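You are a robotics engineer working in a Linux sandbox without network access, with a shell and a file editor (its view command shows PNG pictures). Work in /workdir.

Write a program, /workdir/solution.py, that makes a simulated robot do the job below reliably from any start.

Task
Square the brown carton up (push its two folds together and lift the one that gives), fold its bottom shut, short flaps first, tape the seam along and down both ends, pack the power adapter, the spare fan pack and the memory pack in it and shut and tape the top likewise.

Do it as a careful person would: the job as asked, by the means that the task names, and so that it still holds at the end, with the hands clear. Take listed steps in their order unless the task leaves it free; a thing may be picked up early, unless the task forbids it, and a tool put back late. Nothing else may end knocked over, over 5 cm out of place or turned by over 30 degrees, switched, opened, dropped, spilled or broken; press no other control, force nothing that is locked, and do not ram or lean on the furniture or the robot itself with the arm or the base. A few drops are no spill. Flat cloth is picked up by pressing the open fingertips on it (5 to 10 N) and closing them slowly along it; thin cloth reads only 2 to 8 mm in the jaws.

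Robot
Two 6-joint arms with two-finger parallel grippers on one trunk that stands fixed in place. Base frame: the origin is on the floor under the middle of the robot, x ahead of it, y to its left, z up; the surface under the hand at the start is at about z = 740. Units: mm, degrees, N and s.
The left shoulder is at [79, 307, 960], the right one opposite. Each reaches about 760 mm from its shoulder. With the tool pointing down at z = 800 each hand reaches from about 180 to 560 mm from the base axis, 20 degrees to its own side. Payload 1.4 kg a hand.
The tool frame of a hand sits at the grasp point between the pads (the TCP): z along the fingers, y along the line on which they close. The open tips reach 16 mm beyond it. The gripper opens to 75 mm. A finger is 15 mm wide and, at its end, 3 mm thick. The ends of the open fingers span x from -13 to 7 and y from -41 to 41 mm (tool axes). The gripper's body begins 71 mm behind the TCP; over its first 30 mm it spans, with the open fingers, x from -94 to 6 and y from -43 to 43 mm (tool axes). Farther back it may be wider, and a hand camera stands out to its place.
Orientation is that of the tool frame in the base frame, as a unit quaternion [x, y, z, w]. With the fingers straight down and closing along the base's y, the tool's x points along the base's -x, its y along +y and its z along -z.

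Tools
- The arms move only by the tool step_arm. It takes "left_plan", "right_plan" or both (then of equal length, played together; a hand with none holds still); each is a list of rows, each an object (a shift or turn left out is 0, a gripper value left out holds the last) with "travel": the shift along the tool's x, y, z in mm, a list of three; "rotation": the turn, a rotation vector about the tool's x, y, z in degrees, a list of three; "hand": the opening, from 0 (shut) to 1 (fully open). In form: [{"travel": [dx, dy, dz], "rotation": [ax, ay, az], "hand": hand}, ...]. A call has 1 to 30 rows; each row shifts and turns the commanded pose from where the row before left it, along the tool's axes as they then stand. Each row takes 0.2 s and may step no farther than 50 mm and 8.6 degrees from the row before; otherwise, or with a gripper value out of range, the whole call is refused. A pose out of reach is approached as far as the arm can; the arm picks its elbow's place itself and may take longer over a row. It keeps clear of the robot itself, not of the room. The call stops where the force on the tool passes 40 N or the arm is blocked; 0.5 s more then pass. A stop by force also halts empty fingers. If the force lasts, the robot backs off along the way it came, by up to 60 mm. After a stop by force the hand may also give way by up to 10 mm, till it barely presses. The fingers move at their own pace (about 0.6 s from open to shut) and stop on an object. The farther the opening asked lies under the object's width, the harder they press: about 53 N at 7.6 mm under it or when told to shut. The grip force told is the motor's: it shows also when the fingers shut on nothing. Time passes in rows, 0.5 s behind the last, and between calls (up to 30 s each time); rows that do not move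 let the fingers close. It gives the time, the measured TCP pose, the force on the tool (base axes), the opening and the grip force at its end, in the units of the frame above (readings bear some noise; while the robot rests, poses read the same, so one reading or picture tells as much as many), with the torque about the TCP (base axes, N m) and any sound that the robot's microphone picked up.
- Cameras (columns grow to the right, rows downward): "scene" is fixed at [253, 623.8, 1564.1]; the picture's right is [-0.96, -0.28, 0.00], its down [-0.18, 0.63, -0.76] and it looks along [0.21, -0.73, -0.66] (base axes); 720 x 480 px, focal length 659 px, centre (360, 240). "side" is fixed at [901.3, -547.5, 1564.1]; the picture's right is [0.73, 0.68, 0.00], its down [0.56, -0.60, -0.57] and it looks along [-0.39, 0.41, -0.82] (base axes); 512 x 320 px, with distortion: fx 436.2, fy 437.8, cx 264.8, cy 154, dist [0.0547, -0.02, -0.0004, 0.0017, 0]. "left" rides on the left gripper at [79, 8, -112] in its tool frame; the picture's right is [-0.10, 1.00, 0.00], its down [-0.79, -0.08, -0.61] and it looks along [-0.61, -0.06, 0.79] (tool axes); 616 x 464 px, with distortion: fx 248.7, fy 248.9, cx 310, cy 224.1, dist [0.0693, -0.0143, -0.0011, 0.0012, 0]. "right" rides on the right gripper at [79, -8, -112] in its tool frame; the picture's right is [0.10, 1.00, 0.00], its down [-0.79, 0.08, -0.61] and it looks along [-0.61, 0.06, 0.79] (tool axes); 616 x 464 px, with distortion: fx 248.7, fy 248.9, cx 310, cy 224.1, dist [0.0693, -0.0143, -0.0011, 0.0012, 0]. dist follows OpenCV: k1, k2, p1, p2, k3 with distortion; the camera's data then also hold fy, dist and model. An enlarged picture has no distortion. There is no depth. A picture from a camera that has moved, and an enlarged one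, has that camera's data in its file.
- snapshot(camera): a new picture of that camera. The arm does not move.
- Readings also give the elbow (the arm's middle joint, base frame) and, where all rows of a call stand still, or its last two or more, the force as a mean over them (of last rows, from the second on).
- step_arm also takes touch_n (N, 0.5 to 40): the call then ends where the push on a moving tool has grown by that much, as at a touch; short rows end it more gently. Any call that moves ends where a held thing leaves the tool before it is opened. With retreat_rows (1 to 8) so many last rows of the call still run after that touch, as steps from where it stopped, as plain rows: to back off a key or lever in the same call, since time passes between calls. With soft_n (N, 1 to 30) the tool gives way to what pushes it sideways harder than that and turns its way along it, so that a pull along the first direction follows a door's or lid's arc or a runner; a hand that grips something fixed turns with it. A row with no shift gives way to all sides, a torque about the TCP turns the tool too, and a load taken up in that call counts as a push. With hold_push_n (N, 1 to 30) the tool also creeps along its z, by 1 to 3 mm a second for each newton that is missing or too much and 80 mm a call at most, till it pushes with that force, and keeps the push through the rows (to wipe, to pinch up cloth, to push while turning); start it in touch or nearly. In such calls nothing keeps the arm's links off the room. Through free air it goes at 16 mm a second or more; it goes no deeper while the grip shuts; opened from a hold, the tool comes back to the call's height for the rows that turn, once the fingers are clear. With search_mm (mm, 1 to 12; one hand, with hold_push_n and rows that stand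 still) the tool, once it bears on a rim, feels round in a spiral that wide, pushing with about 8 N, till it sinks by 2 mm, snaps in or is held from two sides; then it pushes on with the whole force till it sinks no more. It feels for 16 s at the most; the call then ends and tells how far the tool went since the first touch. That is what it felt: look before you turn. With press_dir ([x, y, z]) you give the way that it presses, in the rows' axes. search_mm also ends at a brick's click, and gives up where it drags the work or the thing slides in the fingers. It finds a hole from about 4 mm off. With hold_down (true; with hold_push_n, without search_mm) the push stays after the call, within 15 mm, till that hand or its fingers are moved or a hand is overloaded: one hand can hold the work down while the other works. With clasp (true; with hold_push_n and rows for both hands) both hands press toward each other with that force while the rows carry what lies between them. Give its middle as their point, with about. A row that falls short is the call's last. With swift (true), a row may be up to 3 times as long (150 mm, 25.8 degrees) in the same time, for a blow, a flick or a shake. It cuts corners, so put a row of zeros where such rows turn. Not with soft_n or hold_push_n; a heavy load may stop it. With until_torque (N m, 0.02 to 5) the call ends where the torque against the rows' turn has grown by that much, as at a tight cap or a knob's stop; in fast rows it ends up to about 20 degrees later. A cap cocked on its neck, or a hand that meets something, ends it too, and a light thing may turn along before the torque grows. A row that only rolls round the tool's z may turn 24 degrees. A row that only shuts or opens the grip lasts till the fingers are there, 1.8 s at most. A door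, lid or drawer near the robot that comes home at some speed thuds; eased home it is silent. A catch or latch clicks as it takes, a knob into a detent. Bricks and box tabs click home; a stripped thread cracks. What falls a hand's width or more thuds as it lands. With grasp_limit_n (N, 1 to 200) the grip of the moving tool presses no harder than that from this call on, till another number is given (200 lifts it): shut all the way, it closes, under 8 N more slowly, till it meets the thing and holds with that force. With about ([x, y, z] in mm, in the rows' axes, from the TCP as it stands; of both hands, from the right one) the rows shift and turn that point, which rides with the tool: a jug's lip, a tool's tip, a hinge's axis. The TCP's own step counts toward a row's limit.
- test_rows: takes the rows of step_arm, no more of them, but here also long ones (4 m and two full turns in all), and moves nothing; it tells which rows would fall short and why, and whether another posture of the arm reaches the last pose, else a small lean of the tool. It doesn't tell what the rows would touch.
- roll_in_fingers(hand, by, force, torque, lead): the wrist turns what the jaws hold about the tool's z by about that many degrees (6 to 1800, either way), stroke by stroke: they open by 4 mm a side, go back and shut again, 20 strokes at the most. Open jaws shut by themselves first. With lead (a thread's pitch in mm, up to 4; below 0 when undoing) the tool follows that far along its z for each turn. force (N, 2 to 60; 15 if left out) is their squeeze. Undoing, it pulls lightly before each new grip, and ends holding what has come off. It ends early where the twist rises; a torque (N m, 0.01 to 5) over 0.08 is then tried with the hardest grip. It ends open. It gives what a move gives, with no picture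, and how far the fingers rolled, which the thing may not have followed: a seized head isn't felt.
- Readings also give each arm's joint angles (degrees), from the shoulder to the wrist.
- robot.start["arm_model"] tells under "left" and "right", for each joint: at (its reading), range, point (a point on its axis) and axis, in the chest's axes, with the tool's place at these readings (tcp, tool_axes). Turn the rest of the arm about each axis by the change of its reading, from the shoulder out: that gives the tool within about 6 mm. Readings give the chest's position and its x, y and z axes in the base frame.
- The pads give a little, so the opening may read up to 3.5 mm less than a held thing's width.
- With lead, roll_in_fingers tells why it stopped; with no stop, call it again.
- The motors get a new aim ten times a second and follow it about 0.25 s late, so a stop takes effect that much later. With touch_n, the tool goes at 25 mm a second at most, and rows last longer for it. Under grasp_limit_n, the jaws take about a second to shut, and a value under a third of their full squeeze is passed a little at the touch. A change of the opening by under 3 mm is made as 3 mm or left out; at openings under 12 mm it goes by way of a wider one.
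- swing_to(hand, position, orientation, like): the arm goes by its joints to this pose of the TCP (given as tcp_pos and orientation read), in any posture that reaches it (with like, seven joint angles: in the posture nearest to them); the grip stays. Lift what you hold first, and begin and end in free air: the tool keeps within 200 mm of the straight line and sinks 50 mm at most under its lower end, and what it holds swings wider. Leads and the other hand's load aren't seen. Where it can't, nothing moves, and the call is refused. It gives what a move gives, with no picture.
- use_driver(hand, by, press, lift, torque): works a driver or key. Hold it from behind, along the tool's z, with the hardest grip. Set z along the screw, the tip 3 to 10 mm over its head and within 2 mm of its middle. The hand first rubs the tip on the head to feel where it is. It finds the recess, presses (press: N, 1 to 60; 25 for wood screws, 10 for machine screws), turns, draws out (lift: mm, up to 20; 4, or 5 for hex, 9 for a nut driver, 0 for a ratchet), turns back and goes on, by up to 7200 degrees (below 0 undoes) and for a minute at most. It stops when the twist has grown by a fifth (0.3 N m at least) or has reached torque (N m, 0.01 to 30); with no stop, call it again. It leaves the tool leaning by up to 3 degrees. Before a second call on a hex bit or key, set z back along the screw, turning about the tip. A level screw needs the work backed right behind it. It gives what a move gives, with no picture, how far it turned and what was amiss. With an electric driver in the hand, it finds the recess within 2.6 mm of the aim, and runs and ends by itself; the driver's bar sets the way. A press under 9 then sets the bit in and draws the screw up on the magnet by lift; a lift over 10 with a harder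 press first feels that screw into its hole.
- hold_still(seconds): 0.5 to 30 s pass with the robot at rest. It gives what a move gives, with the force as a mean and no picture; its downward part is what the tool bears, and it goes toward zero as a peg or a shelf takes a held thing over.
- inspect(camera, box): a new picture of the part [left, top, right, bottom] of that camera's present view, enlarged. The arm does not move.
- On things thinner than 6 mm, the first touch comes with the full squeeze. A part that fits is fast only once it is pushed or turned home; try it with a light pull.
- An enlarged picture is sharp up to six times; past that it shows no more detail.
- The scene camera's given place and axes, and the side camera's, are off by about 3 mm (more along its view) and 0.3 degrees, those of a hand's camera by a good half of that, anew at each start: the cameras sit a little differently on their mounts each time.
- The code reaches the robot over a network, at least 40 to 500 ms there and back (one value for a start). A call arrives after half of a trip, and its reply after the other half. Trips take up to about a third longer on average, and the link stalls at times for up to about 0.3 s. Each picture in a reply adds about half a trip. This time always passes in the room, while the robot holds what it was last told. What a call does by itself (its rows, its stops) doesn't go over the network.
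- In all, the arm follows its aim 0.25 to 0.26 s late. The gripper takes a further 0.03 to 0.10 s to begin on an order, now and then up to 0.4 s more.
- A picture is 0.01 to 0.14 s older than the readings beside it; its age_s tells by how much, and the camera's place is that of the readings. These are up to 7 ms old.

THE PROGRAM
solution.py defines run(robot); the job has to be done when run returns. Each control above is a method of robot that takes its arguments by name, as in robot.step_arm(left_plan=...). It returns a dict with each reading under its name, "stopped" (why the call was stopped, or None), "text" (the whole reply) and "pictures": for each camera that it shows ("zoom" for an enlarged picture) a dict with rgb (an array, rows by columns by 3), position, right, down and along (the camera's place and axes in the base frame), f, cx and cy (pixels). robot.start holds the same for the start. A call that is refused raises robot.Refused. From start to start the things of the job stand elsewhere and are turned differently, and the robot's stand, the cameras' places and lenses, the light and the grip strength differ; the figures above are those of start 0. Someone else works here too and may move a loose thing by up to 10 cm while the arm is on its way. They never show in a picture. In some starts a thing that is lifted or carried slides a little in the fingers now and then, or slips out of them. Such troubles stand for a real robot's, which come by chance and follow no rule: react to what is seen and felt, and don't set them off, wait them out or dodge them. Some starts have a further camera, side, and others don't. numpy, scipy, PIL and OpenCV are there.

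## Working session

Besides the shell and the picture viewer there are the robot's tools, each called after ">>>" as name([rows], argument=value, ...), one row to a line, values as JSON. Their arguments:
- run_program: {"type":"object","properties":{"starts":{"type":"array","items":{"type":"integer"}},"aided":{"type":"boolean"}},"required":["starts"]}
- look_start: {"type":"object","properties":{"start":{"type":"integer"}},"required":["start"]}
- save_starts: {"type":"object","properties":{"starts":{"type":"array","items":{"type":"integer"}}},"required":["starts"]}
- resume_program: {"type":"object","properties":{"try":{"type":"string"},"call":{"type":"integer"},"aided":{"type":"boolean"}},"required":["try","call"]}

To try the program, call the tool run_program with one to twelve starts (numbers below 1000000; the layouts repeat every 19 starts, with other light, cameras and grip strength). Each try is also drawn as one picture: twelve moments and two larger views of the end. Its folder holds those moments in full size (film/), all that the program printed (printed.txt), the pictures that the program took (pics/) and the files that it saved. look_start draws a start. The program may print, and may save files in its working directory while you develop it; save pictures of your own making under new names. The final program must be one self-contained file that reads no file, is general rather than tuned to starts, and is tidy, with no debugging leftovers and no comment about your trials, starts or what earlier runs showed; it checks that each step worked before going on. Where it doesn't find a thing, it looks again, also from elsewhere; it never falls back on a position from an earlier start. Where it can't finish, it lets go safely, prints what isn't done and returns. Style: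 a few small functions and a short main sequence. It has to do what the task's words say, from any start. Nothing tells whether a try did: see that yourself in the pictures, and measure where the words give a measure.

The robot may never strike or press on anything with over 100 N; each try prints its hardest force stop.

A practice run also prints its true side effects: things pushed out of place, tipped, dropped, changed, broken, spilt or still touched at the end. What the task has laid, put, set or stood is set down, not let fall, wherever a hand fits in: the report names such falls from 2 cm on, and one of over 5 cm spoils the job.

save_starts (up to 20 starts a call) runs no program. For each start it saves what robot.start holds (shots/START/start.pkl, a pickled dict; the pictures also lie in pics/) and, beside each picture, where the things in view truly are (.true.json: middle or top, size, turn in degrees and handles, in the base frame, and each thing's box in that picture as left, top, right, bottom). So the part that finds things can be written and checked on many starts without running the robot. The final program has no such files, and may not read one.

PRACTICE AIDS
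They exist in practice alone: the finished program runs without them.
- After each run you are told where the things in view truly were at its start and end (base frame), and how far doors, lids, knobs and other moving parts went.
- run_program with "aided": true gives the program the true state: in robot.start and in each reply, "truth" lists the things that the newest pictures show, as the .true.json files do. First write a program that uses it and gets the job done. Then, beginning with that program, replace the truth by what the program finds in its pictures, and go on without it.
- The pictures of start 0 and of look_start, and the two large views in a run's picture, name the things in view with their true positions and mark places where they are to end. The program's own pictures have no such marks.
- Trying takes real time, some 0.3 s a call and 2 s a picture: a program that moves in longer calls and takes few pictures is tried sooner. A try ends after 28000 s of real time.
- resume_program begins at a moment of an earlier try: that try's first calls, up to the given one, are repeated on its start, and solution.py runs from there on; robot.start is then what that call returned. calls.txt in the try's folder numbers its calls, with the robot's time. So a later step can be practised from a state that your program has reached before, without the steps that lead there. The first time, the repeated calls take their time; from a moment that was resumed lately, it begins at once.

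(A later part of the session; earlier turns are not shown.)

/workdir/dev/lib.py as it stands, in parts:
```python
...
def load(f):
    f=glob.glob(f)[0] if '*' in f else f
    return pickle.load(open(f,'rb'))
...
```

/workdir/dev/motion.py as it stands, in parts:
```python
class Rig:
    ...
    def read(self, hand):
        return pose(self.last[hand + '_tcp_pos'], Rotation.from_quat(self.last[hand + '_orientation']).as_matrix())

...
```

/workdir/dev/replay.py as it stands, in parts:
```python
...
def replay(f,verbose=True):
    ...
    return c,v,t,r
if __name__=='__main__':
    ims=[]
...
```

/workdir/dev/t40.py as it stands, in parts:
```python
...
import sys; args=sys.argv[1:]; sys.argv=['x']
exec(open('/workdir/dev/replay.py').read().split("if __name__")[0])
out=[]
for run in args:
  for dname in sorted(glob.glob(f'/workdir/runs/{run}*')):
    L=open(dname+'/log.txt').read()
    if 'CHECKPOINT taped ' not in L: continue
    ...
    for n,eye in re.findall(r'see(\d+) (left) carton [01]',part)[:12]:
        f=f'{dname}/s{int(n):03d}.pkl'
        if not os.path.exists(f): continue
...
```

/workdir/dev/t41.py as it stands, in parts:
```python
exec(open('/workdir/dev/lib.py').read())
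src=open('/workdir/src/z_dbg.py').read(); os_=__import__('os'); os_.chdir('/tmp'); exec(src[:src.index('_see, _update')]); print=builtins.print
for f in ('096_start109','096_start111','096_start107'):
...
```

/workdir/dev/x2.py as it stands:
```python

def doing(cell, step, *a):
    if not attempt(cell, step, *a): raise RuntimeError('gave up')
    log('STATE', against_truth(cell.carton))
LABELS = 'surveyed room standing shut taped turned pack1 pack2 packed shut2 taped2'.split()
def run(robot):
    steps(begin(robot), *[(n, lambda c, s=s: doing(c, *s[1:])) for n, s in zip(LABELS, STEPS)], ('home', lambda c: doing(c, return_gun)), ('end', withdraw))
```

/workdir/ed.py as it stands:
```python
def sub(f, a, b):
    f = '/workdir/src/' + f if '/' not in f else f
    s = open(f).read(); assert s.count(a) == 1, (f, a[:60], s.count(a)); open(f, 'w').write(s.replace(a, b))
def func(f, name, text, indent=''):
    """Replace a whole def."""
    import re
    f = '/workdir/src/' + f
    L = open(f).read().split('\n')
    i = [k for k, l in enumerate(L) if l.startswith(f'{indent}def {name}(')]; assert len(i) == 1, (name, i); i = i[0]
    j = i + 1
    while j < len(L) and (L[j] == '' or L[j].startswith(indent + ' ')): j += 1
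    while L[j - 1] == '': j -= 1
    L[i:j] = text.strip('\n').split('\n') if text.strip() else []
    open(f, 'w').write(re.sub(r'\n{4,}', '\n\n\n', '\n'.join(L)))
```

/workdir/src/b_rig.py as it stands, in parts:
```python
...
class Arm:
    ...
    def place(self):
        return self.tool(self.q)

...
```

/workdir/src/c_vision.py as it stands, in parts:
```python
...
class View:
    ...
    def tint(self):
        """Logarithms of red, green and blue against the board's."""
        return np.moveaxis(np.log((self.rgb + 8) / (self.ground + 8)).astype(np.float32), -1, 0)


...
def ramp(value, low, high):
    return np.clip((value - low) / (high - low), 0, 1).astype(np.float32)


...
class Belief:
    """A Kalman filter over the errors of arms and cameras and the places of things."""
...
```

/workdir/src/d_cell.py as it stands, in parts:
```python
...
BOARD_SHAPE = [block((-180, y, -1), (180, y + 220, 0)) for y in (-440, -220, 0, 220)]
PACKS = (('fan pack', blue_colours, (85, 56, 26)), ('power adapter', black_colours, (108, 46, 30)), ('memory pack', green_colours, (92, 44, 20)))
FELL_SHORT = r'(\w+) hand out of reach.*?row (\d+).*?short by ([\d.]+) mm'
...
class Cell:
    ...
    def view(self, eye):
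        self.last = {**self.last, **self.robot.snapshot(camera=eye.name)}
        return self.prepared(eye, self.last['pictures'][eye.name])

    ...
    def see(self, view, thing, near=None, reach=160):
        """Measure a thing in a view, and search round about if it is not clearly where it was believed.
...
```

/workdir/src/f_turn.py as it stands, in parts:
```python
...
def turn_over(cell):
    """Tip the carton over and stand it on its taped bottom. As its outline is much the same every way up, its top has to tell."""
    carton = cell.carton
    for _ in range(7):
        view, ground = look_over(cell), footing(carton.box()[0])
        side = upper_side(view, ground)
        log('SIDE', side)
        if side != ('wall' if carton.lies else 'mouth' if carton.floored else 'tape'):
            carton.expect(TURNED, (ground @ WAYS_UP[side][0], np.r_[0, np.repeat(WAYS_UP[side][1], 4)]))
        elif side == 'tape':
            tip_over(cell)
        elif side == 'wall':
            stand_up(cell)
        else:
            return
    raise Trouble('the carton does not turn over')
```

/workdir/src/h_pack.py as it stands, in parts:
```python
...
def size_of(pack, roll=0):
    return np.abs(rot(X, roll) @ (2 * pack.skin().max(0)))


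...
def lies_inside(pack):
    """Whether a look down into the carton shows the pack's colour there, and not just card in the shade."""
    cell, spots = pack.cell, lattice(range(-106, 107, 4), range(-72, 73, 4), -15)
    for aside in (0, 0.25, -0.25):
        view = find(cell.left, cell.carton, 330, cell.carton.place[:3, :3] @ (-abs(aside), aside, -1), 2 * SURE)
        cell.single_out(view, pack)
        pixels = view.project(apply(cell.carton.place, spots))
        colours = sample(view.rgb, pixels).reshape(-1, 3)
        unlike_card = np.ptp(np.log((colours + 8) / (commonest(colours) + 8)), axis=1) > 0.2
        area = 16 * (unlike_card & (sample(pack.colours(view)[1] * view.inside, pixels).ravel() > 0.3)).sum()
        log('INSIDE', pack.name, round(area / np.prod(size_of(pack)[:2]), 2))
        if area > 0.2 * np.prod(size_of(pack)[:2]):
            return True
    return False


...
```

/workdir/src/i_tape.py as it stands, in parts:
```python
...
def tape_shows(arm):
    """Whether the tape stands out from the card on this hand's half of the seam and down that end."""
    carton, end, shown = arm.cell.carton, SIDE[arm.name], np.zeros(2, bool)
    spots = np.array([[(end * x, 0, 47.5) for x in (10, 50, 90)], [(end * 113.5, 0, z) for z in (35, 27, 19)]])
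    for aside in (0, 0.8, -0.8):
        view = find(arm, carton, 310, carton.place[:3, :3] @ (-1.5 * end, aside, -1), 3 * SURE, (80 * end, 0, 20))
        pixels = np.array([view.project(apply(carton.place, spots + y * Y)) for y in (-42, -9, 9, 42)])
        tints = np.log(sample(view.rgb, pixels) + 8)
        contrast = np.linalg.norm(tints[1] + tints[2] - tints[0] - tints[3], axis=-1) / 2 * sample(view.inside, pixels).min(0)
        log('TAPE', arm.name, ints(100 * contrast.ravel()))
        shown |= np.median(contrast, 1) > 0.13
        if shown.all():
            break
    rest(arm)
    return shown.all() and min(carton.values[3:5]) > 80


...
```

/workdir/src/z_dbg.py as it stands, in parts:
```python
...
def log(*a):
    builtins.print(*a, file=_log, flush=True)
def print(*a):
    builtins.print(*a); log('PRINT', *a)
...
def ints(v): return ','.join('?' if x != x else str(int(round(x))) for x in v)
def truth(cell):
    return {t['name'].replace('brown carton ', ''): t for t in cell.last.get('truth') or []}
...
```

View /workdir/v/a.png

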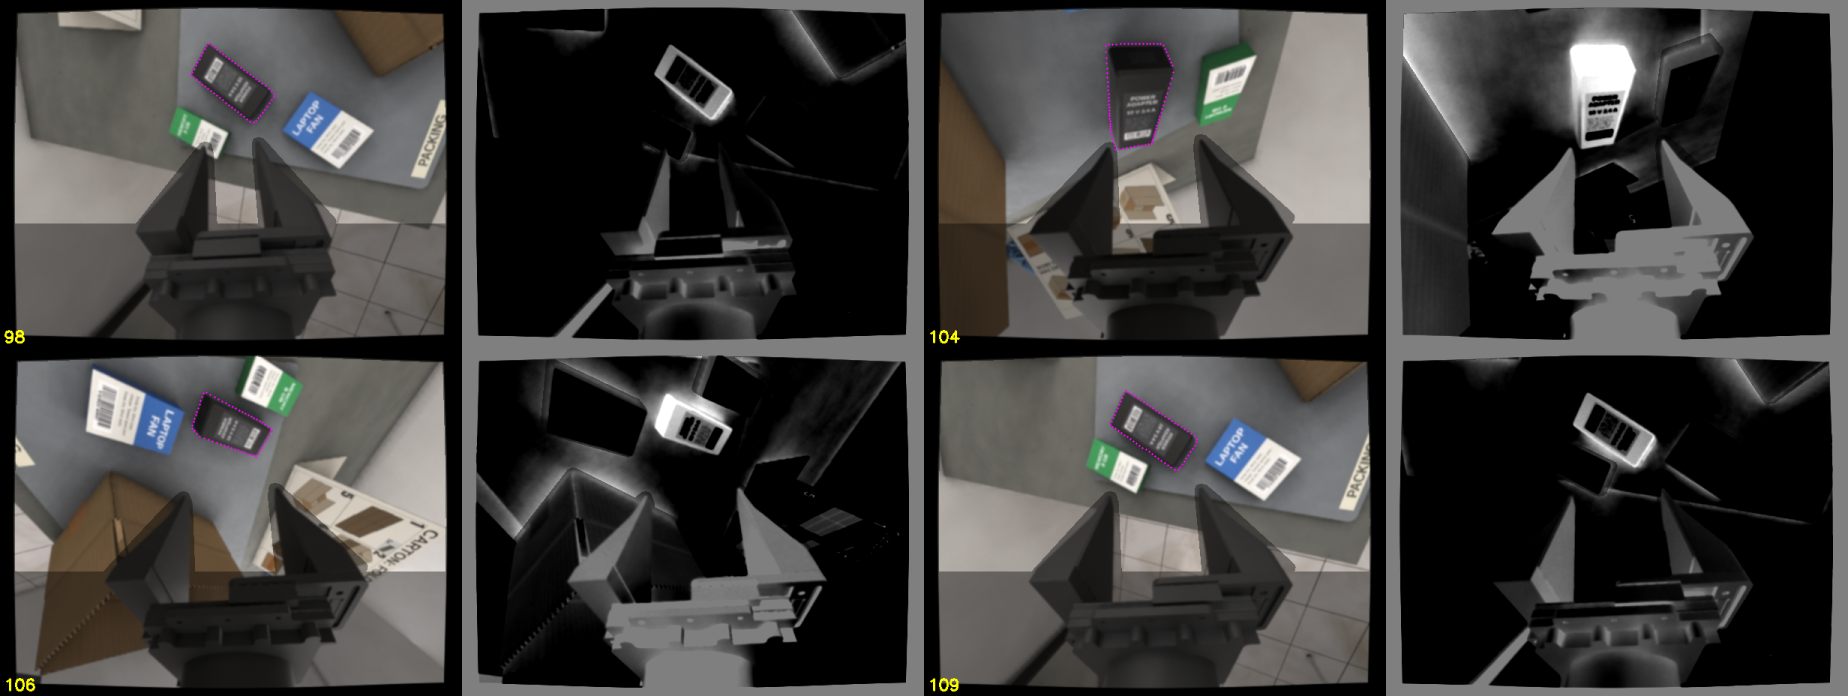

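```bash
cd /workdir && cat > dev/t42.py <<'E'
"""variants of the black colours on saved views"""
import sys; args=sys.argv[1:]; sys.argv=['x']
exec(open('/workdir/dev/replay.py').read().split("if __name__")[0])
def mk(f):
    def col(view):
        d=-view.tint().max(0); return f(d).astype(np.float32), ramp(d,0.15,1.0)
    return col
V={'old':mk(lambda d:ramp(d,.15,1)),'2x':mk(lambda d:2*ramp(d,.15,1.85)),'1.5':mk(lambda d:1.5*ramp(d,.15,1.4)),'2x0':mk(lambda d:2*ramp(d,0,1.7)),'3x':mk(lambda d:3*ramp(d,0,2.1))}
R={k:[] for k in V}
for run in args:
  for dname in sorted(glob.glob(f'/workdir/runs/{run}*')):
    for n,eye in re.findall(r'see(\d+) (\w+) power adapter',open(dname+'/log.txt').read()):
        f=f'{dname}/s{int(n):03d}.pkl'
        if not os.path.exists(f): continue
        for k,col in V.items():
            PACKS=tuple((a,col if a=='power adapter' else b,c) for a,b,c in PACKS)
            fits=[]; U=Belief.update
            def upd(self,view,thing,fit): fits.append(fit); U(self,view,thing,fit)
            Belief.update=upd
            c,v,t,r=replay(f,False); Belief.update=U
            T=truth(c).get('power adapter')
            R[k].append((eye=='scene',r<1e9,fits[0].share if fits else np.nan,np.linalg.norm(t.place[:2,3]-T['centre'][:2]) if T and r<1e9 else np.nan))
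pickle.dump(R,open(f'/tmp/t42_{args[0]}.pkl','wb'))
E
(OMP_NUM_THREADS=1 timeout 570 python3 dev/t42.py 101 &  OMP_NUM_THREADS=1 timeout 570 python3 dev/t42.py 096 091; wait); python3 - <<'E'
import pickle,numpy as np
A=[pickle.load(open(f'/tmp/t42_{k}.pkl','rb')) for k in ('101','096')]
for k in A[0]:
    m=np.array(A[0][k]+A[1][k],float)
    for s in (0,1):
        x=m[m[:,0]==s]; print(k,'scene' if s else 'hand',len(x),int(x[:,1].sum()),np.nanpercentile(x[:,2],[10,25,50]).round(2),np.nanpercentile(x[:,3],[50,90,100]).round(1))
E
```

```text
old hand 195 152 [0.73 0.8  0.91] [ 2.9  5.8 13.1]
old scene 83 23 [0.79 0.86 0.94] [ 2.9  5.6 10. ]
2x hand 195 159 [0.74 0.8  0.9 ] [ 3.1  7.  28.7]
2x scene 83 27 [0.78 0.82 0.9 ] [ 3.9  5.9 11.5]
1.5 hand 195 162 [0.74 0.8  0.89] [ 3.1  7.  28.6]
1.5 scene 83 28 [0.81 0.87 0.92] [ 3.4  5.7 11.3]
2x0 hand 195 164 [0.75 0.81 0.91] [  3.1   7.1 333.2]
2x0 scene 83 28 [0.8  0.84 0.91] [ 3.6  5.8 11.5]
3x hand 195 170 [0.75 0.83 0.91] [  3.2   7.1 333.2]
3x scene 83 29 [0.79 0.84 0.89] [ 3.7  5.8 11.5]
```

```bash
cd /workdir && cp -r src dev/src_bak_101 && python3 - <<'E'
exec(open('ed.py').read())
sub('h_pack.py',"        log('INSIDE', pack.name, round(area / np.prod(size_of(pack)[:2]), 2))\n","")
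sub('i_tape.py',"        log('TAPE', arm.name, ints(100 * contrast.ravel()))\n","")
sub('f_turn.py',"        log('SIDE', side)\n","")
open('src/z_dbg.py','a').write('''def _logged(f):
    def g(*a):
        r = f(*a); log('RESULT', f.__name__, r); return r
    return g
upper_side, lies_inside, tape_shows, fold_short, crease_left_flap = map(_logged, (upper_side, lies_inside, tape_shows, fold_short, crease_left_flap))
''')
E
./mk.sh; python3 - <<'E'
import ast,re,collections,builtins
s=open('/workdir/solution.py').read(); t=ast.parse(s)
words=collections.Counter(re.findall(r'\w+',s))
for n in ast.walk(t):
    names=[n.name] if isinstance(n,(ast.FunctionDef,ast.ClassDef)) else [n.id] if isinstance(n,ast.Name) and isinstance(n.ctx,ast.Store) else [n.attr] if isinstance(n,ast.Attribute) and isinstance(n.ctx,ast.Store) else [a.name for a in n.names] if isinstance(n,(ast.Import,ast.ImportFrom)) else []
    for k in names:
        if words[k]==1: print('once',k)
for f in ast.walk(t):
    if isinstance(f,ast.FunctionDef):
        loads={n.id for n in ast.walk(f) if isinstance(n,ast.Name) and isinstance(n.ctx,ast.Load)}
        stores={n.id for n in ast.walk(f) if isinstance(n,ast.Name) and isinstance(n.ctx,ast.Store)}|{a.arg for a in f.args.args}
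        u=stores-loads-{'_','self'}
        if u: print('unused',f.name,u)
g={}; exec(s,g)
allstores={n.id for n in ast.walk(t) if isinstance(n,ast.Name) and isinstance(n.ctx,ast.Store)}|{n.arg for n in ast.walk(t) if isinstance(n,ast.arg)}|{n.name for n in ast.walk(t) if isinstance(n,(ast.FunctionDef,ast.ExceptHandler))}
print({n.id for n in ast.walk(t) if isinstance(n,ast.Name)}-set(g)-allstores-set(dir(builtins)))
print(len(s.splitlines()),max(map(len,s.splitlines())),sorted(((f.end_lineno-f.lineno+1,f.name) for f in ast.walk(t) if isinstance(f,ast.FunctionDef)),reverse=True)[:8])
E
./mk.sh x2.py
```

```text
once numpy
unused parts {'values'}
set()
1940 157 [(33, 'route'), (27, 'push_folds'), (27, 'likely_places'), (27, 'lay_tape'), (26, 'outline'), (23, 'see'), (21, 'fit_outline'), (21, 'find')]
```

>>> run_program(starts=[121,122,124,125,126,127,128,129,130,131,132], aided=true)

```text
start 121: the program ran to its end; ended at 1858 s after 759 calls; force stops 0; side effects: none; picture: runs/102_start121/film.png
truly, at the start (base frame, mm): brown carton middle [391.0, -60.0, 750.0], turned -105.0 degrees; power adapter middle [506.0, 168.0, 763.0], turned -148.0 degrees; brown carton inside top [352.0, -50.0, 826.0], turned -105.0 degrees; spare fan pack middle [297.0, 154.0, 761.0], turned 53.0 degrees; memory pack middle [388.0, 223.0, 758.0], turned -179.0 degrees; brown carton front bottom flap middle [310.0, -39.0, 750.0], turned to 0.0 degrees (shut 90.0, open 0.0); brown carton left bottom flap middle [322.0, -6.0, 756.0], turned to 0.0 degrees (shut 90.0, open 0.0); brown carton left wall middle [400.0, -26.0, 756.0], turned to 2.0 degrees (shut 90.0, open 0.0); brown carton back bottom flap middle [271.0, -184.0, 759.0], turned to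 0.0 degrees (shut 90.0, open 0.0); grey work board middle [402.0, -121.0, 744.0], turned -90.0 degrees; brown carton back wall middle [352.0, -205.0, 759.0], turned to 178.0 degrees (shut 90.0, open 0.0); brown carton right bottom flap middle [266.0, -219.0, 752.0], turned to -0.0 degrees (shut 90.0, open 0.0); brown carton right wall middle [343.0, -239.0, 752.0], turned to 2.0 degrees (shut 90.0, open 0.0); brown carton front top flap middle [472.0, -82.0, 750.0], turned to 0.0 degrees (shut 90.0, open 0.0); brown carton left top flap middle [477.0, -47.0, 756.0], turned to 0.0 degrees (shut 90.0, open 0.0); brown carton back top flap middle [433.0, -227.0, 759.0], turned to 0.0 degrees (shut 90.0, open 0.0)
truly, at the end (base frame, mm): brown carton middle [480.0, -69.0, 795.0], turned -48.0 degrees; power adapter middle [422.0, -183.0, 770.0], turned -138.0 degrees; brown carton inside top [423.0, -120.0, 756.0], turned -48.0 degrees; spare fan pack middle [490.0, -145.0, 768.0], turned 41.0 degrees; memory pack middle [480.0, -148.0, 791.0], turned -138.0 degrees; red tape gun middle [401.0, -431.0, 777.0], turned 6.0 degrees; brown carton back wall middle [368.0, -174.0, 795.0], turned to 91.5 degrees (shut 90.0, open 0.0); brown carton back top flap middle [397.0, -148.0, 841.0], turned to 90.2 degrees (shut 90.0, open 0.0); brown carton right top flap middle [473.0, -177.0, 837.0], turned to 90.0 degrees (shut 90.0, open 0.0); brown carton right wall middle [499.0, -205.0, 795.0], turned to 88.5 degrees (shut 90.0, open 0.0); brown carton back bottom flap middle [397.0, -148.0, 750.0], turned to 90.0 degrees (shut 90.0, open 0.0); brown carton front top flap middle [452.0, -94.0, 841.0], turned to 90.3 degrees (shut 90.0, open 0.0); brown carton left top flap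 middle [376.0, -66.0, 835.0], turned to 93.1 degrees (shut 90.0, open 0.0); grey work board middle [402.0, -121.0, 744.0], turned -90.0 degrees; brown carton left wall middle [349.0, -38.0, 795.0], turned to 88.5 degrees (shut 90.0, open 0.0); brown carton left bottom flap middle [376.0, -66.0, 753.0], turned to 89.7 degrees (shut 90.0, open 0.0)
truly, parts that move: brown carton front bottom flap turns from 90 (shut) to 0 (open) degrees: 0 at the start, -5.6 to 90.4 on the way, 90 at the end; brown carton left bottom flap turns from 90 (shut) to 0 (open) degrees: 0 at the start, 0 to 172 on the way, 89.7 at the end; brown carton left wall turns from 90 (shut) to 0 (open) degrees: 2 at the start, 2 to 135 on the way, 88.5 at the end; brown carton back bottom flap turns from 90 (shut) to 0 (open) degrees: 0 at the start, -12.6 to 90.3 on the way, 90 at the end; brown carton back wall turns from 90 (shut) to 0 (open) degrees: 178 at the start, 45 to 178 on the way, 91.5 at the end; brown carton right bottom flap turns from 90 (shut) to 0 (open) degrees: -0 at the start, -0 to 98.9 on the way, 89.7 at the end; brown carton right wall turns from 90 (shut) to 0 (open) degrees: 2 at the start, 2 to 135 on the way, 88.5 at the end; brown carton front top flap turns from 90 (shut) to 0 (open) degrees: 0 at the start, -8.9 to 90.3 on the way, 90.3 at the end
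Trouble: the tape gun slipped out of the right hand.
Trouble: the power adapter does not lie still.
Trouble: the power adapter does not lie still.
Trouble: the power adapter does not lie still.
Trouble: the power adapter does not lie still.
Trouble: the fan pack slipped out of the left hand.
Trouble: the tape gun slipped out of the right hand.

start 122: the program ran to its end; ended at 1444 s after 671 calls; force stops 0; side effects: none; picture: runs/102_start122/film.png
truly, at the start (base frame, mm): brown carton middle [380.0, -255.0, 750.0], turned -90.0 degrees; power adapter middle [502.0, -68.0, 763.0], turned -87.0 degrees; brown carton inside top [340.0, -255.0, 826.0], turned -90.0 degrees; spare fan pack middle [357.0, -94.0, 761.0], turned 87.0 degrees; memory pack middle [350.0, 10.0, 758.0], turned 171.0 degrees; brown carton back bottom flap middle [296.0, -405.0, 759.0], turned to 0.0 degrees (shut 90.0, open 0.0); brown carton front bottom flap middle [296.0, -255.0, 750.0], turned to 0.0 degrees (shut 90.0, open 0.0); brown carton right bottom flap middle [300.0, -440.0, 752.0], turned to -0.0 degrees (shut 90.0, open 0.0); brown carton back wall middle [380.0, -405.0, 759.0], turned to 178.0 degrees (shut 90.0, open 0.0); brown carton left bottom flap middle [300.0, -220.0, 756.0], turned to 0.0 degrees (shut 90.0, open 0.0); brown carton right wall middle [380.0, -440.0, 752.0], turned to 2.0 degrees (shut 90.0, open 0.0); grey work board middle [410.0, -330.0, 744.0], turned -90.0 degrees; brown carton left wall middle [380.0, -220.0, 756.0], turned to 2.0 degrees (shut 90.0, open 0.0); brown carton back top flap middle [464.0, -405.0, 759.0], turned to 0.0 degrees (shut 90.0, open 0.0); brown carton front top flap middle [464.0,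 -255.0, 750.0], turned to 0.0 degrees (shut 90.0, open 0.0); brown carton right top flap middle [460.0, -440.0, 752.0], turned to -0.0 degrees (shut 90.0, open 0.0)
truly, at the end (base frame, mm): brown carton middle [481.0, -107.0, 795.0], turned -48.0 degrees; power adapter middle [423.0, -221.0, 770.0], turned 42.0 degrees; brown carton inside top [424.0, -159.0, 756.0], turned -48.0 degrees; spare fan pack middle [492.0, -182.0, 768.0], turned 43.0 degrees; memory pack middle [480.0, -186.0, 791.0], turned 42.0 degrees; brown carton back top flap middle [397.0, -187.0, 841.0], turned to 90.2 degrees (shut 90.0, open 0.0); brown carton back wall middle [368.0, -212.0, 795.0], turned to 91.1 degrees (shut 90.0, open 0.0); grey work board middle [411.0, -330.0, 744.0], turned -90.0 degrees; brown carton right top flap middle [473.0, -215.0, 837.0], turned to 90.0 degrees (shut 90.0, open 0.0); brown carton right wall middle [499.0, -243.0, 795.0], turned to 88.9 degrees (shut 90.0, open 0.0); brown carton back bottom flap middle [397.0, -187.0, 750.0], turned to 90.0 degrees (shut 90.0, open 0.0); brown carton left top flap middle [375.0, -105.0, 835.0], turned to 93.5 degrees (shut 90.0, open 0.0); brown carton front top flap middle [452.0, -133.0, 841.0], turned to 90.3 degrees (shut 90.0, open 0.0); red tape gun middle [406.0, -646.0, 777.0], turned 5.0 degrees; brown carton right bottom flap middle [473.0, -215.0, 753.0], turned to 89.7 degrees (shut 90.0, open 0.0); brown carton left wall middle [349.0, -77.0, 795.0], turned to 88.9 degrees (shut 90.0, open 0.0)
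truly, parts that move: brown carton back bottom flap turns from 90 (shut) to 0 (open) degrees: 0 at the start, -13.9 to 90.3 on the way, 90 at the end; brown carton front bottom flap turns from 90 (shut) to 0 (open) degrees: 0 at the start, -4.8 to 90.4 on the way, 90 at the end; brown carton right bottom flap turns from 90 (shut) to 0 (open) degrees: -0 at the start, -0 to 99.1 on the way, 89.7 at the end; brown carton back wall turns from 90 (shut) to 0 (open) degrees: 178 at the start, 45 to 178 on the way, 91.1 at the end; brown carton left bottom flap turns from 90 (shut) to 0 (open) degrees: 0 at the start, 0 to 171.1 on the way, 89.7 at the end; brown carton right wall turns from 90 (shut) to 0 (open) degrees: 2 at the start, 2 to 135 on the way, 88.9 at the end; brown carton left wall turns from 90 (shut) to 0 (open) degrees: 2 at the start, 2 to 135 on the way, 88.9 at the end; brown carton back top flap turns from 90 (shut) to 0 (open) degrees: 0 at the start, -0.1 to 90.6 on the way, 90.2 at the end
Trouble: the carton is not found.
Trouble: the carton is not found.
Trouble: the carton is not found.
Trouble: the carton is not found.

start 124: the program ran to its end; ended at 1126 s after 527 calls; force stops 0; side effects: none; picture: runs/102_start124/film.png
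truly, at the start (base frame, mm): brown carton middle [430.0, -205.0, 750.0], turned -90.0 degrees; power adapter middle [500.0, -30.0, 763.0], turned -175.0 degrees; brown carton inside top [390.0, -205.0, 826.0], turned -90.0 degrees; spare fan pack middle [318.0, -42.0, 761.0], turned -43.0 degrees; memory pack middle [596.0, 96.0, 758.0], turned -84.0 degrees; brown carton left bottom flap middle [350.0, -170.0, 756.0], turned to 0.0 degrees (shut 90.0, open 0.0); brown carton front bottom flap middle [346.0, -205.0, 750.0], turned to 0.0 degrees (shut 90.0, open 0.0); brown carton left wall middle [430.0, -170.0, 756.0], turned to 2.0 degrees (shut 90.0, open 0.0); brown carton back bottom flap middle [346.0, -355.0, 759.0], turned to 0.0 degrees (shut 90.0, open 0.0); brown carton right bottom flap middle [350.0, -390.0, 752.0], turned to -0.0 degrees (shut 90.0, open 0.0); grey work board middle [460.0, -280.0, 744.0], turned -90.0 degrees; brown carton back wall middle [430.0, -355.0, 759.0], turned to 178.0 degrees (shut 90.0, open 0.0); brown carton left top flap middle [510.0, -170.0, 756.0], turned to 0.0 degrees (shut 90.0, open 0.0); brown carton front top flap middle [514.0, -205.0, 750.0], turned to 0.0 degrees (shut 90.0, open 0.0); brown carton right wall middle [430.0, -390.0, 752.0], turned to 2.0 degrees (shut 90.0, open 0.0); brown carton back top flap middle [514.0, -355.0, 759.0], turned to 0.0 degrees (shut 90.0, open 0.0)
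truly, at the end (base frame, mm): brown carton middle [483.0, -69.0, 795.0], turned -47.0 degrees; power adapter middle [425.0, -184.0, 770.0], turned -136.0 degrees; brown carton inside top [427.0, -121.0, 756.0], turned -47.0 degrees; spare fan pack middle [493.0, -142.0, 768.0], turned 43.0 degrees; memory pack middle [482.0, -147.0, 791.0], turned -137.0 degrees; brown carton back wall middle [371.0, -173.0, 795.0], turned to 90.3 degrees (shut 90.0, open 0.0); brown carton back top flap middle [399.0, -148.0, 841.0], turned to 90.3 degrees (shut 90.0, open 0.0); grey work board middle [461.0, -281.0, 744.0], turned -90.0 degrees; brown carton right top flap middle [477.0, -175.0, 837.0], turned to 90.0 degrees (shut 90.0, open 0.0); red tape gun middle [454.0, -592.0, 777.0], turned 6.0 degrees; brown carton right wall middle [503.0, -203.0, 795.0], turned to 89.7 degrees (shut 90.0, open 0.0); brown carton back bottom flap middle [399.0, -148.0, 750.0], turned to 90.0 degrees (shut 90.0, open 0.0); brown carton front top flap middle [455.0, -95.0, 841.0], turned to 90.3 degrees (shut 90.0, open 0.0); brown carton left top flap middle [377.0, -67.0, 834.0], turned to 94.2 degrees (shut 90.0, open 0.0); brown carton left wall middle [351.0, -39.0, 795.0], turned to 89.7 degrees (shut 90.0, open 0.0); brown carton left bottom flap middle [377.0, -67.0, 754.0], turned to 91.2 degrees (shut 90.0, open 0.0)
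truly, parts that move: brown carton left bottom flap turns from 90 (shut) to 0 (open) degrees: 0 at the start, 0 to 171.5 on the way, 91.2 at the end; brown carton front bottom flap turns from 90 (shut) to 0 (open) degrees: 0 at the start, -5.2 to 90.6 on the way, 90 at the end; brown carton left wall turns from 90 (shut) to 0 (open) degrees: 2 at the start, 2 to 135 on the way, 89.7 at the end; brown carton back bottom flap turns from 90 (shut) to 0 (open) degrees: 0 at the start, -14 to 90.3 on the way, 90 at the end; brown carton right bottom flap turns from 90 (shut) to 0 (open) degrees: -0 at the start, -0 to 99.2 on the way, 89.7 at the end; brown carton back wall turns from 90 (shut) to 0 (open) degrees: 178 at the start, 45 to 178 on the way, 90.3 at the end; brown carton left top flap turns from 90 (shut) to 0 (open) degrees: 0 at the start, 0 to 170.3 on the way, 94.2 at the end; brown carton front top flap turns from 90 (shut) to 0 (open) degrees: 0 at the start, -10.1 to 90.3 on the way, 90.3 at the end

start 125: the program ran to its end; ended at 1165 s after 500 calls; force stops 0; side effects: none; picture: runs/102_start125/film.png
truly, at the start (base frame, mm): brown carton middle [426.0, -93.0, 750.0], turned -99.0 degrees; power adapter middle [552.0, 82.0, 763.0], turned -87.0 degrees; brown carton inside top [387.0, -87.0, 826.0], turned -99.0 degrees; spare fan pack middle [316.0, 104.0, 761.0], turned 111.0 degrees; memory pack middle [534.0, 178.0, 758.0], turned -30.0 degrees; brown carton front bottom flap middle [343.0, -80.0, 750.0], turned to 0.0 degrees (shut 90.0, open 0.0); brown carton back bottom flap middle [319.0, -228.0, 759.0], turned to 0.0 degrees (shut 90.0, open 0.0); brown carton left bottom flap middle [353.0,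 -46.0, 756.0], turned to 0.0 degrees (shut 90.0, open 0.0); brown carton right bottom flap middle [317.0, -263.0, 752.0], turned to -0.0 degrees (shut 90.0, open 0.0); brown carton left wall middle [432.0, -58.0, 756.0], turned to 2.0 degrees (shut 90.0, open 0.0); brown carton back wall middle [402.0, -241.0, 759.0], turned to 178.0 degrees (shut 90.0, open 0.0); grey work board middle [460.0, -180.0, 744.0], turned -90.0 degrees; brown carton right wall middle [396.0, -276.0, 752.0], turned to 2.0 degrees (shut 90.0, open 0.0); brown carton front top flap middle [509.0, -106.0, 750.0], turned to 0.0 degrees (shut 90.0, open 0.0); brown carton left top flap middle [510.0, -71.0, 756.0], turned to 0.0 degrees (shut 90.0, open 0.0); brown carton back top flap middle [485.0, -254.0, 759.0], turned to 0.0 degrees (shut 90.0, open 0.0)
truly, at the end (base frame, mm): brown carton middle [480.0, -66.0, 795.0], turned -48.0 degrees; power adapter middle [418.0, -182.0, 770.0], turned -135.0 degrees; brown carton inside top [423.0, -118.0, 756.0], turned -48.0 degrees; spare fan pack middle [488.0, -142.0, 768.0], turned 42.0 degrees; memory pack middle [476.0, -145.0, 791.0], turned -138.0 degrees; red tape gun middle [454.0, -490.0, 777.0], turned 5.0 degrees; brown carton back wall middle [367.0, -170.0, 795.0], turned to 90.3 degrees (shut 90.0, open 0.0); brown carton back top flap middle [395.0, -145.0, 841.0], turned to 90.2 degrees (shut 90.0, open 0.0); brown carton right top flap middle [473.0, -173.0, 837.0], turned to 90.0 degrees (shut 90.0, open 0.0); brown carton right wall middle [499.0, -201.0, 795.0], turned to 89.7 degrees (shut 90.0, open 0.0); brown carton back bottom flap middle [395.0, -145.0, 750.0], turned to 90.0 degrees (shut 90.0, open 0.0); grey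 work board middle [461.0, -181.0, 744.0], turned -90.0 degrees; brown carton right bottom flap middle [473.0, -173.0, 753.0], turned to 89.7 degrees (shut 90.0, open 0.0); brown carton front top flap middle [452.0, -92.0, 841.0], turned to 90.3 degrees (shut 90.0, open 0.0); brown carton left top flap middle [374.0, -64.0, 835.0], turned to 92.5 degrees (shut 90.0, open 0.0); brown carton left wall middle [348.0, -36.0, 795.0], turned to 89.7 degrees (shut 90.0, open 0.0)
truly, parts that move: brown carton front bottom flap turns from 90 (shut) to 0 (open) degrees: 0 at the start, -3.9 to 90.6 on the way, 90 at the end; brown carton back bottom flap turns from 90 (shut) to 0 (open) degrees: 0 at the start, -21.1 to 90.3 on the way, 90 at the end; brown carton left bottom flap turns from 90 (shut) to 0 (open) degrees: 0 at the start, 0 to 172 on the way, 91 at the end; brown carton right bottom flap turns from 90 (shut) to 0 (open) degrees: -0 at the start, -0 to 101.7 on the way, 89.7 at the end; brown carton left wall turns from 90 (shut) to 0 (open) degrees: 2 at the start, 2 to 135 on the way, 89.7 at the end; brown carton back wall turns from 90 (shut) to 0 (open) degrees: 178 at the start, 45 to 178 on the way, 90.3 at the end; brown carton right wall turns from 90 (shut) to 0 (open) degrees: 2 at the start, 2 to 135 on the way, 89.7 at the end; brown carton front top flap turns from 90 (shut) to 0 (open) degrees: 0 at the start, -11.8 to 90.3 on the way, 90.3 at the end

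start 126: the program ran to its end; ended at 1135 s after 476 calls; force stops 0; side effects: none; picture: runs/102_start126/film.png
truly, at the start (base frame, mm): brown carton middle [420.0, -173.0, 750.0], turned -90.0 degrees; power adapter middle [542.0, 14.0, 763.0], turned -87.0 degrees; brown carton inside top [380.0, -173.0, 826.0], turned -90.0 degrees; spare fan pack middle [433.0, 142.0, 761.0], turned 56.0 degrees; memory pack middle [589.0, 102.0, 758.0], turned -61.0 degrees; brown carton left bottom flap middle [340.0, -137.0, 756.0], turned to 0.0 degrees (shut 90.0, open 0.0); brown carton front bottom flap middle [336.0, -173.0, 750.0], turned to 0.0 degrees (shut 90.0, open 0.0); brown carton left wall middle [420.0, -138.0, 756.0], turned to 2.0 degrees (shut 90.0, open 0.0); brown carton back bottom flap middle [335.0, -322.0, 759.0], turned to 0.0 degrees (shut 90.0, open 0.0); grey work board middle [449.0, -248.0, 744.0], turned -90.0 degrees; brown carton left top flap middle [500.0, -138.0, 756.0], turned to 0.0 degrees (shut 90.0, open 0.0); brown carton back wall middle [419.0, -323.0, 759.0], turned to 178.0 degrees (shut 90.0, open 0.0); brown carton right bottom flap middle [339.0, -358.0, 752.0], turned to -0.0 degrees (shut 90.0, open 0.0); brown carton front top flap middle [503.0, -173.0, 750.0], turned to 0.0 degrees (shut 90.0, open 0.0); brown carton right wall middle [419.0, -358.0, 752.0], turned to 2.0 degrees (shut 90.0, open 0.0); brown carton back top flap middle [503.0, -323.0, 759.0], turned to 0.0 degrees (shut 90.0, open 0.0)
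truly, at the end (base frame, mm): brown carton middle [484.0, -66.0, 795.0], turned -48.0 degrees; power adapter middle [427.0, -182.0, 770.0], turned -136.0 degrees; brown carton inside top [428.0, -117.0, 756.0], turned -48.0 degrees; spare fan pack middle [492.0, -137.0, 768.0], turned 43.0 degrees; memory pack middle [480.0, -144.0, 791.0], turned -137.0 degrees; brown carton back wall middle [373.0, -172.0, 795.0], turned to 91.5 degrees (shut 90.0, open 0.0); brown carton back top flap middle [402.0, -146.0, 841.0], turned to 90.2 degrees (shut 90.0, open 0.0); red tape gun middle [441.0, -559.0, 777.0], turned 6.0 degrees; grey work board middle [450.0, -249.0, 744.0], turned -90.0 degrees; brown carton right top flap middle [478.0, -174.0, 837.0], turned to 90.0 degrees (shut 90.0, open 0.0); brown carton right wall middle [504.0, -201.0, 795.0], turned to 88.5 degrees (shut 90.0, open 0.0); brown carton back bottom flap middle [402.0, -146.0, 750.0], turned to 90.0 degrees (shut 90.0, open 0.0); brown carton front top flap middle [456.0, -91.0, 841.0], turned to 90.3 degrees (shut 90.0, open 0.0); brown carton left top flap middle [380.0, -63.0, 833.0], turned to 96.0 degrees (shut 90.0, open 0.0); brown carton left wall middle [354.0, -36.0, 795.0], turned to 88.5 degrees (shut 90.0, open 0.0); brown carton left bottom flap middle [380.0, -64.0, 753.0], turned to 89.7 degrees (shut 90.0, open 0.0)
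truly, parts that move: brown carton left bottom flap turns from 90 (shut) to 0 (open) degrees: 0 at the start, 0 to 171.7 on the way, 89.7 at the end; brown carton front bottom flap turns from 90 (shut) to 0 (open) degrees: 0 at the start, -5 to 90.4 on the way, 90 at the end; brown carton left wall turns from 90 (shut) to 0 (open) degrees: 2 at the start, 2 to 135 on the way, 88.5 at the end; brown carton back bottom flap turns from 90 (shut) to 0 (open) degrees: 0 at the start, -11.9 to 90.3 on the way, 90 at the end; brown carton left top flap turns from 90 (shut) to 0 (open) degrees: 0 at the start, 0 to 172 on the way, 96 at the end; brown carton back wall turns from 90 (shut) to 0 (open) degrees: 178 at the start, 45 to 178 on the way, 91.5 at the end; brown carton right bottom flap turns from 90 (shut) to 0 (open) degrees: -0 at the start, -0 to 99.8 on the way, 89.7 at the end; brown carton front top flap turns from 90 (shut) to 0 (open) degrees: 0 at the start, -11.9 to 90.3 on the way, 90.3 at the end

start 127: the program ran to its end; ended at 1156 s after 519 calls; force stops 0; side effects: none; picture: runs/102_start127/film.png
truly, at the start (base frame, mm): brown carton middle [468.0, -108.0, 750.0], turned -90.0 degrees; power adapter middle [545.0, 80.0, 763.0], turned 82.0 degrees; brown carton inside top [428.0, -108.0, 826.0], turned -90.0 degrees; spare fan pack middle [398.0, 91.0, 761.0], turned -164.0 degrees; memory pack middle [461.0, 189.0, 758.0], turned 108.0 degrees; brown carton back bottom flap middle [383.0, -258.0, 759.0], turned to 0.0 degrees (shut 90.0, open 0.0); brown carton front bottom flap middle [384.0, -108.0, 750.0], turned to 0.0 degrees (shut 90.0, open 0.0); brown carton right bottom flap middle [387.0, -293.0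, 752.0], turned to -0.0 degrees (shut 90.0, open 0.0); brown carton left bottom flap middle [388.0, -73.0, 756.0], turned to 0.0 degrees (shut 90.0, open 0.0); brown carton back wall middle [467.0, -258.0, 759.0], turned to 178.0 degrees (shut 90.0, open 0.0); brown carton right wall middle [467.0, -293.0, 752.0], turned to 2.0 degrees (shut 90.0, open 0.0); brown carton left wall middle [468.0, -73.0, 756.0], turned to 2.0 degrees (shut 90.0, open 0.0); grey work board middle [497.0, -183.0, 744.0], turned -90.0 degrees; brown carton back top flap middle [551.0, -258.0, 759.0], turned to 0.0 degrees (shut 90.0, open 0.0); brown carton front top flap middle [551.0, -108.0, 750.0], turned to 0.0 degrees (shut 90.0, open 0.0); brown carton right top flap middle [547.0, -293.0, 752.0], turned to -0.0 degrees (shut 90.0, open 0.0)
truly, at the end (base frame, mm): brown carton middle [485.0, -68.0, 795.0], turned -48.0 degrees; power adapter middle [427.0, -177.0, 770.0], turned 43.0 degrees; brown carton inside top [428.0, -119.0, 756.0], turned -48.0 degrees; spare fan pack middle [501.0, -144.0, 768.0], turned -138.0 degrees; memory pack middle [484.0, -144.0, 791.0], turned 42.0 degrees; brown carton back wall middle [373.0, -173.0, 795.0], turned to 91.2 degrees (shut 90.0, open 0.0); brown carton back top flap middle [402.0, -147.0, 841.0], turned to 90.2 degrees (shut 90.0, open 0.0); red tape gun middle [494.0, -495.0, 777.0], turned 6.0 degrees; brown carton right top flap middle [478.0, -175.0, 837.0], turned to 90.0 degrees (shut 90.0, open 0.0); brown carton right wall middle [504.0, -203.0, 795.0], turned to 88.8 degrees (shut 90.0, open 0.0); brown carton back bottom flap middle [402.0, -147.0, 750.0], turned to 90.0 degrees (shut 90.0, open 0.0); brown carton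 front top flap middle [457.0, -93.0, 841.0], turned to 90.3 degrees (shut 90.0, open 0.0); brown carton left top flap middle [380.0, -65.0, 834.0], turned to 94.7 degrees (shut 90.0, open 0.0); grey work board middle [498.0, -184.0, 744.0], turned -90.0 degrees; brown carton left wall middle [354.0, -37.0, 795.0], turned to 88.8 degrees (shut 90.0, open 0.0); brown carton left bottom flap middle [380.0, -65.0, 754.0], turned to 89.9 degrees (shut 90.0, open 0.0)
truly, parts that move: brown carton back bottom flap turns from 90 (shut) to 0 (open) degrees: 0 at the start, -11.6 to 90.3 on the way, 90 at the end; brown carton front bottom flap turns from 90 (shut) to 0 (open) degrees: 0 at the start, -2.3 to 90.5 on the way, 90 at the end; brown carton right bottom flap turns from 90 (shut) to 0 (open) degrees: -0 at the start, -0 to 99.3 on the way, 89.7 at the end; brown carton left bottom flap turns from 90 (shut) to 0 (open) degrees: 0 at the start, 0 to 172 on the way, 89.9 at the end; brown carton back wall turns from 90 (shut) to 0 (open) degrees: 178 at the start, 45 to 178 on the way, 91.2 at the end; brown carton right wall turns from 90 (shut) to 0 (open) degrees: 2 at the start, 2 to 135 on the way, 88.8 at the end; brown carton left wall turns from 90 (shut) to 0 (open) degrees: 2 at the start, 2 to 135 on the way, 88.8 at the end; brown carton back top flap turns from 90 (shut) to 0 (open) degrees: 0 at the start, -0.6 to 90.6 on the way, 90.2 at the end

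start 128: the program ran to its end; ended at 1160 s after 551 calls; force stops 0; side effects: none; picture: runs/102_start128/film.png
truly, at the start (base frame, mm): brown carton middle [480.0, -155.0, 750.0], turned -90.0 degrees; power adapter middle [550.0, 10.0, 763.0], turned 119.0 degrees; brown carton inside top [440.0, -155.0, 826.0], turned -90.0 degrees; spare fan pack middle [359.0, 22.0, 761.0], turned 127.0 degrees; memory pack middle [514.0, 159.0, 758.0], turned -58.0 degrees; brown carton left bottom flap middle [400.0, -120.0, 756.0], turned to 0.0 degrees (shut 90.0, open 0.0); brown carton front bottom flap middle [396.0, -155.0, 750.0], turned to 0.0 degrees (shut 90.0, open 0.0); brown carton back bottom flap middle [396.0, -305.0, 759.0], turned to 0.0 degrees (shut 90.0, open 0.0); brown carton left wall middle [480.0, -120.0, 756.0], turned to 2.0 degrees (shut 90.0, open 0.0); brown carton right bottom flap middle [400.0, -340.0, 752.0], turned to -0.0 degrees (shut 90.0, open 0.0); brown carton back wall middle [480.0, -305.0, 759.0], turned to 178.0 degrees (shut 90.0, open 0.0); grey work board middle [510.0, -230.0, 744.0], turned -90.0 degrees; brown carton right wall middle [480.0, -340.0, 752.0], turned to 2.0 degrees (shut 90.0, open 0.0); brown carton left top flap middle [560.0, -120.0, 756.0], turned to 0.0 degrees (shut 90.0, open 0.0); brown carton front top flap middle [564.0, -155.0, 750.0], turned to 0.0 degrees (shut 90.0, open 0.0); brown carton back top flap middle [564.0, -305.0, 759.0], turned to 0.0 degrees (shut 90.0, open 0.0)
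truly, at the end (base frame, mm): brown carton middle [497.0, -57.0, 795.0], turned -48.0 degrees; power adapter middle [443.0, -171.0, 770.0], turned 43.0 degrees; brown carton inside top [440.0, -109.0, 756.0], turned -48.0 degrees; spare fan pack middle [507.0, -127.0, 768.0], turned 41.0 degrees; memory pack middle [495.0, -134.0, 791.0], turned -137.0 degrees; brown carton back wall middle [386.0, -163.0, 795.0], turned to 91.3 degrees (shut 90.0, open 0.0); brown carton back top flap middle [414.0, -137.0, 841.0], turned to 90.3 degrees (shut 90.0, open 0.0); brown carton right top flap middle [490.0, -165.0, 837.0], turned to 90.0 degrees (shut 90.0, open 0.0); red tape gun middle [505.0, -543.0, 777.0], turned 6.0 degrees; brown carton right wall middle [517.0, -193.0, 795.0], turned to 88.7 degrees (shut 90.0, open 0.0); grey work board middle [511.0, -230.0, 744.0], turned -90.0 degrees; brown carton back bottom flap middle [414.0, -137.0, 750.0], turned to 90.0 degrees (shut 90.0, open 0.0); brown carton right bottom flap middle [490.0, -165.0, 753.0], turned to 89.7 degrees (shut 90.0, open 0.0); brown carton left top flap middle [392.0, -55.0, 834.0], turned to 94.6 degrees (shut 90.0, open 0.0); brown carton front top flap middle [469.0, -83.0, 841.0], turned to 90.3 degrees (shut 90.0, open 0.0); brown carton left wall middle [366.0, -27.0, 795.0], turned to 88.7 degrees (shut 90.0, open 0.0)
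truly, parts that move: brown carton left bottom flap turns from 90 (shut) to 0 (open) degrees: 0 at the start, 0 to 172 on the way, 92.9 at the end; brown carton front bottom flap turns from 90 (shut) to 0 (open) degrees: 0 at the start, -5.3 to 90.5 on the way, 90 at the end; brown carton back bottom flap turns from 90 (shut) to 0 (open) degrees: 0 at the start, -11.2 to 90.3 on the way, 90 at the end; brown carton left wall turns from 90 (shut) to 0 (open) degrees: 2 at the start, 2 to 135 on the way, 88.7 at the end; brown carton right bottom flap turns from 90 (shut) to 0 (open) degrees: -0 at the start, -0 to 99.6 on the way, 89.7 at the end; brown carton back wall turns from 90 (shut) to 0 (open) degrees: 178 at the start, 45 to 178 on the way, 91.3 at the end; brown carton right wall turns from 90 (shut) to 0 (open) degrees: 2 at the start, 2 to 135 on the way, 88.7 at the end; brown carton left top flap turns from 90 (shut) to 0 (open) degrees: 0 at the start, 0 to 172 on the way, 94.6 at the end
Trouble: the power adapter lies where it cannot be gripped.

start 129: the program ran to its end; ended at 1208 s after 493 calls; force stops 0; side effects: none; picture: runs/102_start129/film.png
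truly, at the start (base frame, mm): brown carton middle [375.0, -129.0, 750.0], turned -90.0 degrees; power adapter middle [526.0, 106.0, 763.0], turned -71.0 degrees; brown carton inside top [335.0, -129.0, 826.0], turned -90.0 degrees; spare fan pack middle [302.0, 67.0, 761.0], turned -155.0 degrees; memory pack middle [419.0, 240.0, 757.0], turned -104.0 degrees; brown carton left bottom flap middle [295.0, -94.0, 756.0], turned to 0.0 degrees (shut 90.0, open 0.0); brown carton front bottom flap middle [291.0, -129.0, 750.0], turned to 0.0 degrees (shut 90.0, open 0.0); brown carton left wall middle [375.0, -93.0, 756.0], turned to 2.0 degrees (shut 90.0, open 0.0); brown carton back bottom flap middle [292.0, -279.0, 759.0], turned to 0.0 degrees (shut 90.0, open 0.0); brown carton back wall middle [375.0, -278.0, 759.0], turned to 178.0 degrees (shut 90.0, open 0.0); grey work board middle [405.0, -203.0, 744.0], turned -90.0 degrees; brown carton right bottom flap middle [296.0, -314.0, 752.0], turned to -0.0 degrees (shut 90.0, open 0.0); brown carton left top flap middle [455.0, -93.0, 756.0], turned to 0.0 degrees (shut 90.0, open 0.0); brown carton front top flap middle [459.0, -128.0, 750.0], turned to 0.0 degrees (shut 90.0, open 0.0); brown carton right wall middle [376.0, -314.0, 752.0], turned to 2.0 degrees (shut 90.0, open 0.0); brown carton back top flap middle [459.0, -278.0, 759.0], turned to 0.0 degrees (shut 90.0, open 0.0)
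truly, at the end (base frame, mm): brown carton middle [478.0, -67.0, 795.0], turned -48.0 degrees; power adapter middle [419.0, -180.0, 770.0], turned -138.0 degrees; brown carton inside top [420.0, -118.0, 756.0], turned -48.0 degrees; spare fan pack middle [486.0, -145.0, 768.0], turned -139.0 degrees; memory pack middle [474.0, -150.0, 791.0], turned -139.0 degrees; red tape gun middle [399.0, -513.0, 777.0], turned 7.0 degrees; brown carton back wall middle [366.0, -173.0, 795.0], turned to 91.8 degrees (shut 90.0, open 0.0); brown carton back top flap middle [395.0, -147.0, 841.0], turned to 90.2 degrees (shut 90.0, open 0.0); brown carton right top flap middle [470.0, -175.0, 837.0], turned to 89.9 degrees (shut 90.0, open 0.0); grey work board middle [406.0, -204.0, 744.0], turned -90.0 degrees; brown carton right wall middle [496.0, -203.0, 795.0], turned to 88.2 degrees (shut 90.0, open 0.0); brown carton back bottom flap middle [395.0, -147.0, 750.0], turned to 90.0 degrees (shut 90.0, open 0.0); brown carton front top flap middle [449.0, -92.0, 841.0], turned to 90.2 degrees (shut 90.0, open 0.0); brown carton left top flap middle [374.0, -64.0, 836.0], turned to 91.5 degrees (shut 90.0, open 0.0); brown carton left wall middle [347.0, -36.0, 795.0], turned to 88.2 degrees (shut 90.0, open 0.0); brown carton left bottom flap middle [374.0, -64.0, 753.0], turned to 89.7 degrees (shut 90.0, open 0.0)
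truly, parts that move: brown carton left bottom flap turns from 90 (shut) to 0 (open) degrees: 0 at the start, 0 to 167.8 on the way, 89.7 at the end; brown carton front bottom flap turns from 90 (shut) to 0 (open) degrees: 0 at the start, -4.5 to 90.4 on the way, 90 at the end; brown carton left wall turns from 90 (shut) to 0 (open) degrees: 2 at the start, 2 to 135 on the way, 88.2 at the end; brown carton back bottom flap turns from 90 (shut) to 0 (open) degrees: 0 at the start, -12.9 to 90.3 on the way, 90 at the end; brown carton back wall turns from 90 (shut) to 0 (open) degrees: 178 at the start, 45 to 178 on the way, 91.8 at the end; brown carton right bottom flap turns from 90 (shut) to 0 (open) degrees: -0 at the start, -0 to 98.5 on the way, 89.7 at the end; brown carton left top flap turns from 90 (shut) to 0 (open) degrees: 0 at the start, 0 to 172 on the way, 91.5 at the end; brown carton front top flap turns from 90 (shut) to 0 (open) degrees: 0 at the start, -11 to 90.3 on the way, 90.2 at the end

start 130: the program ran to its end; ended at 1213 s after 505 calls; force stops 0; side effects: none; picture: runs/102_start130/film.png
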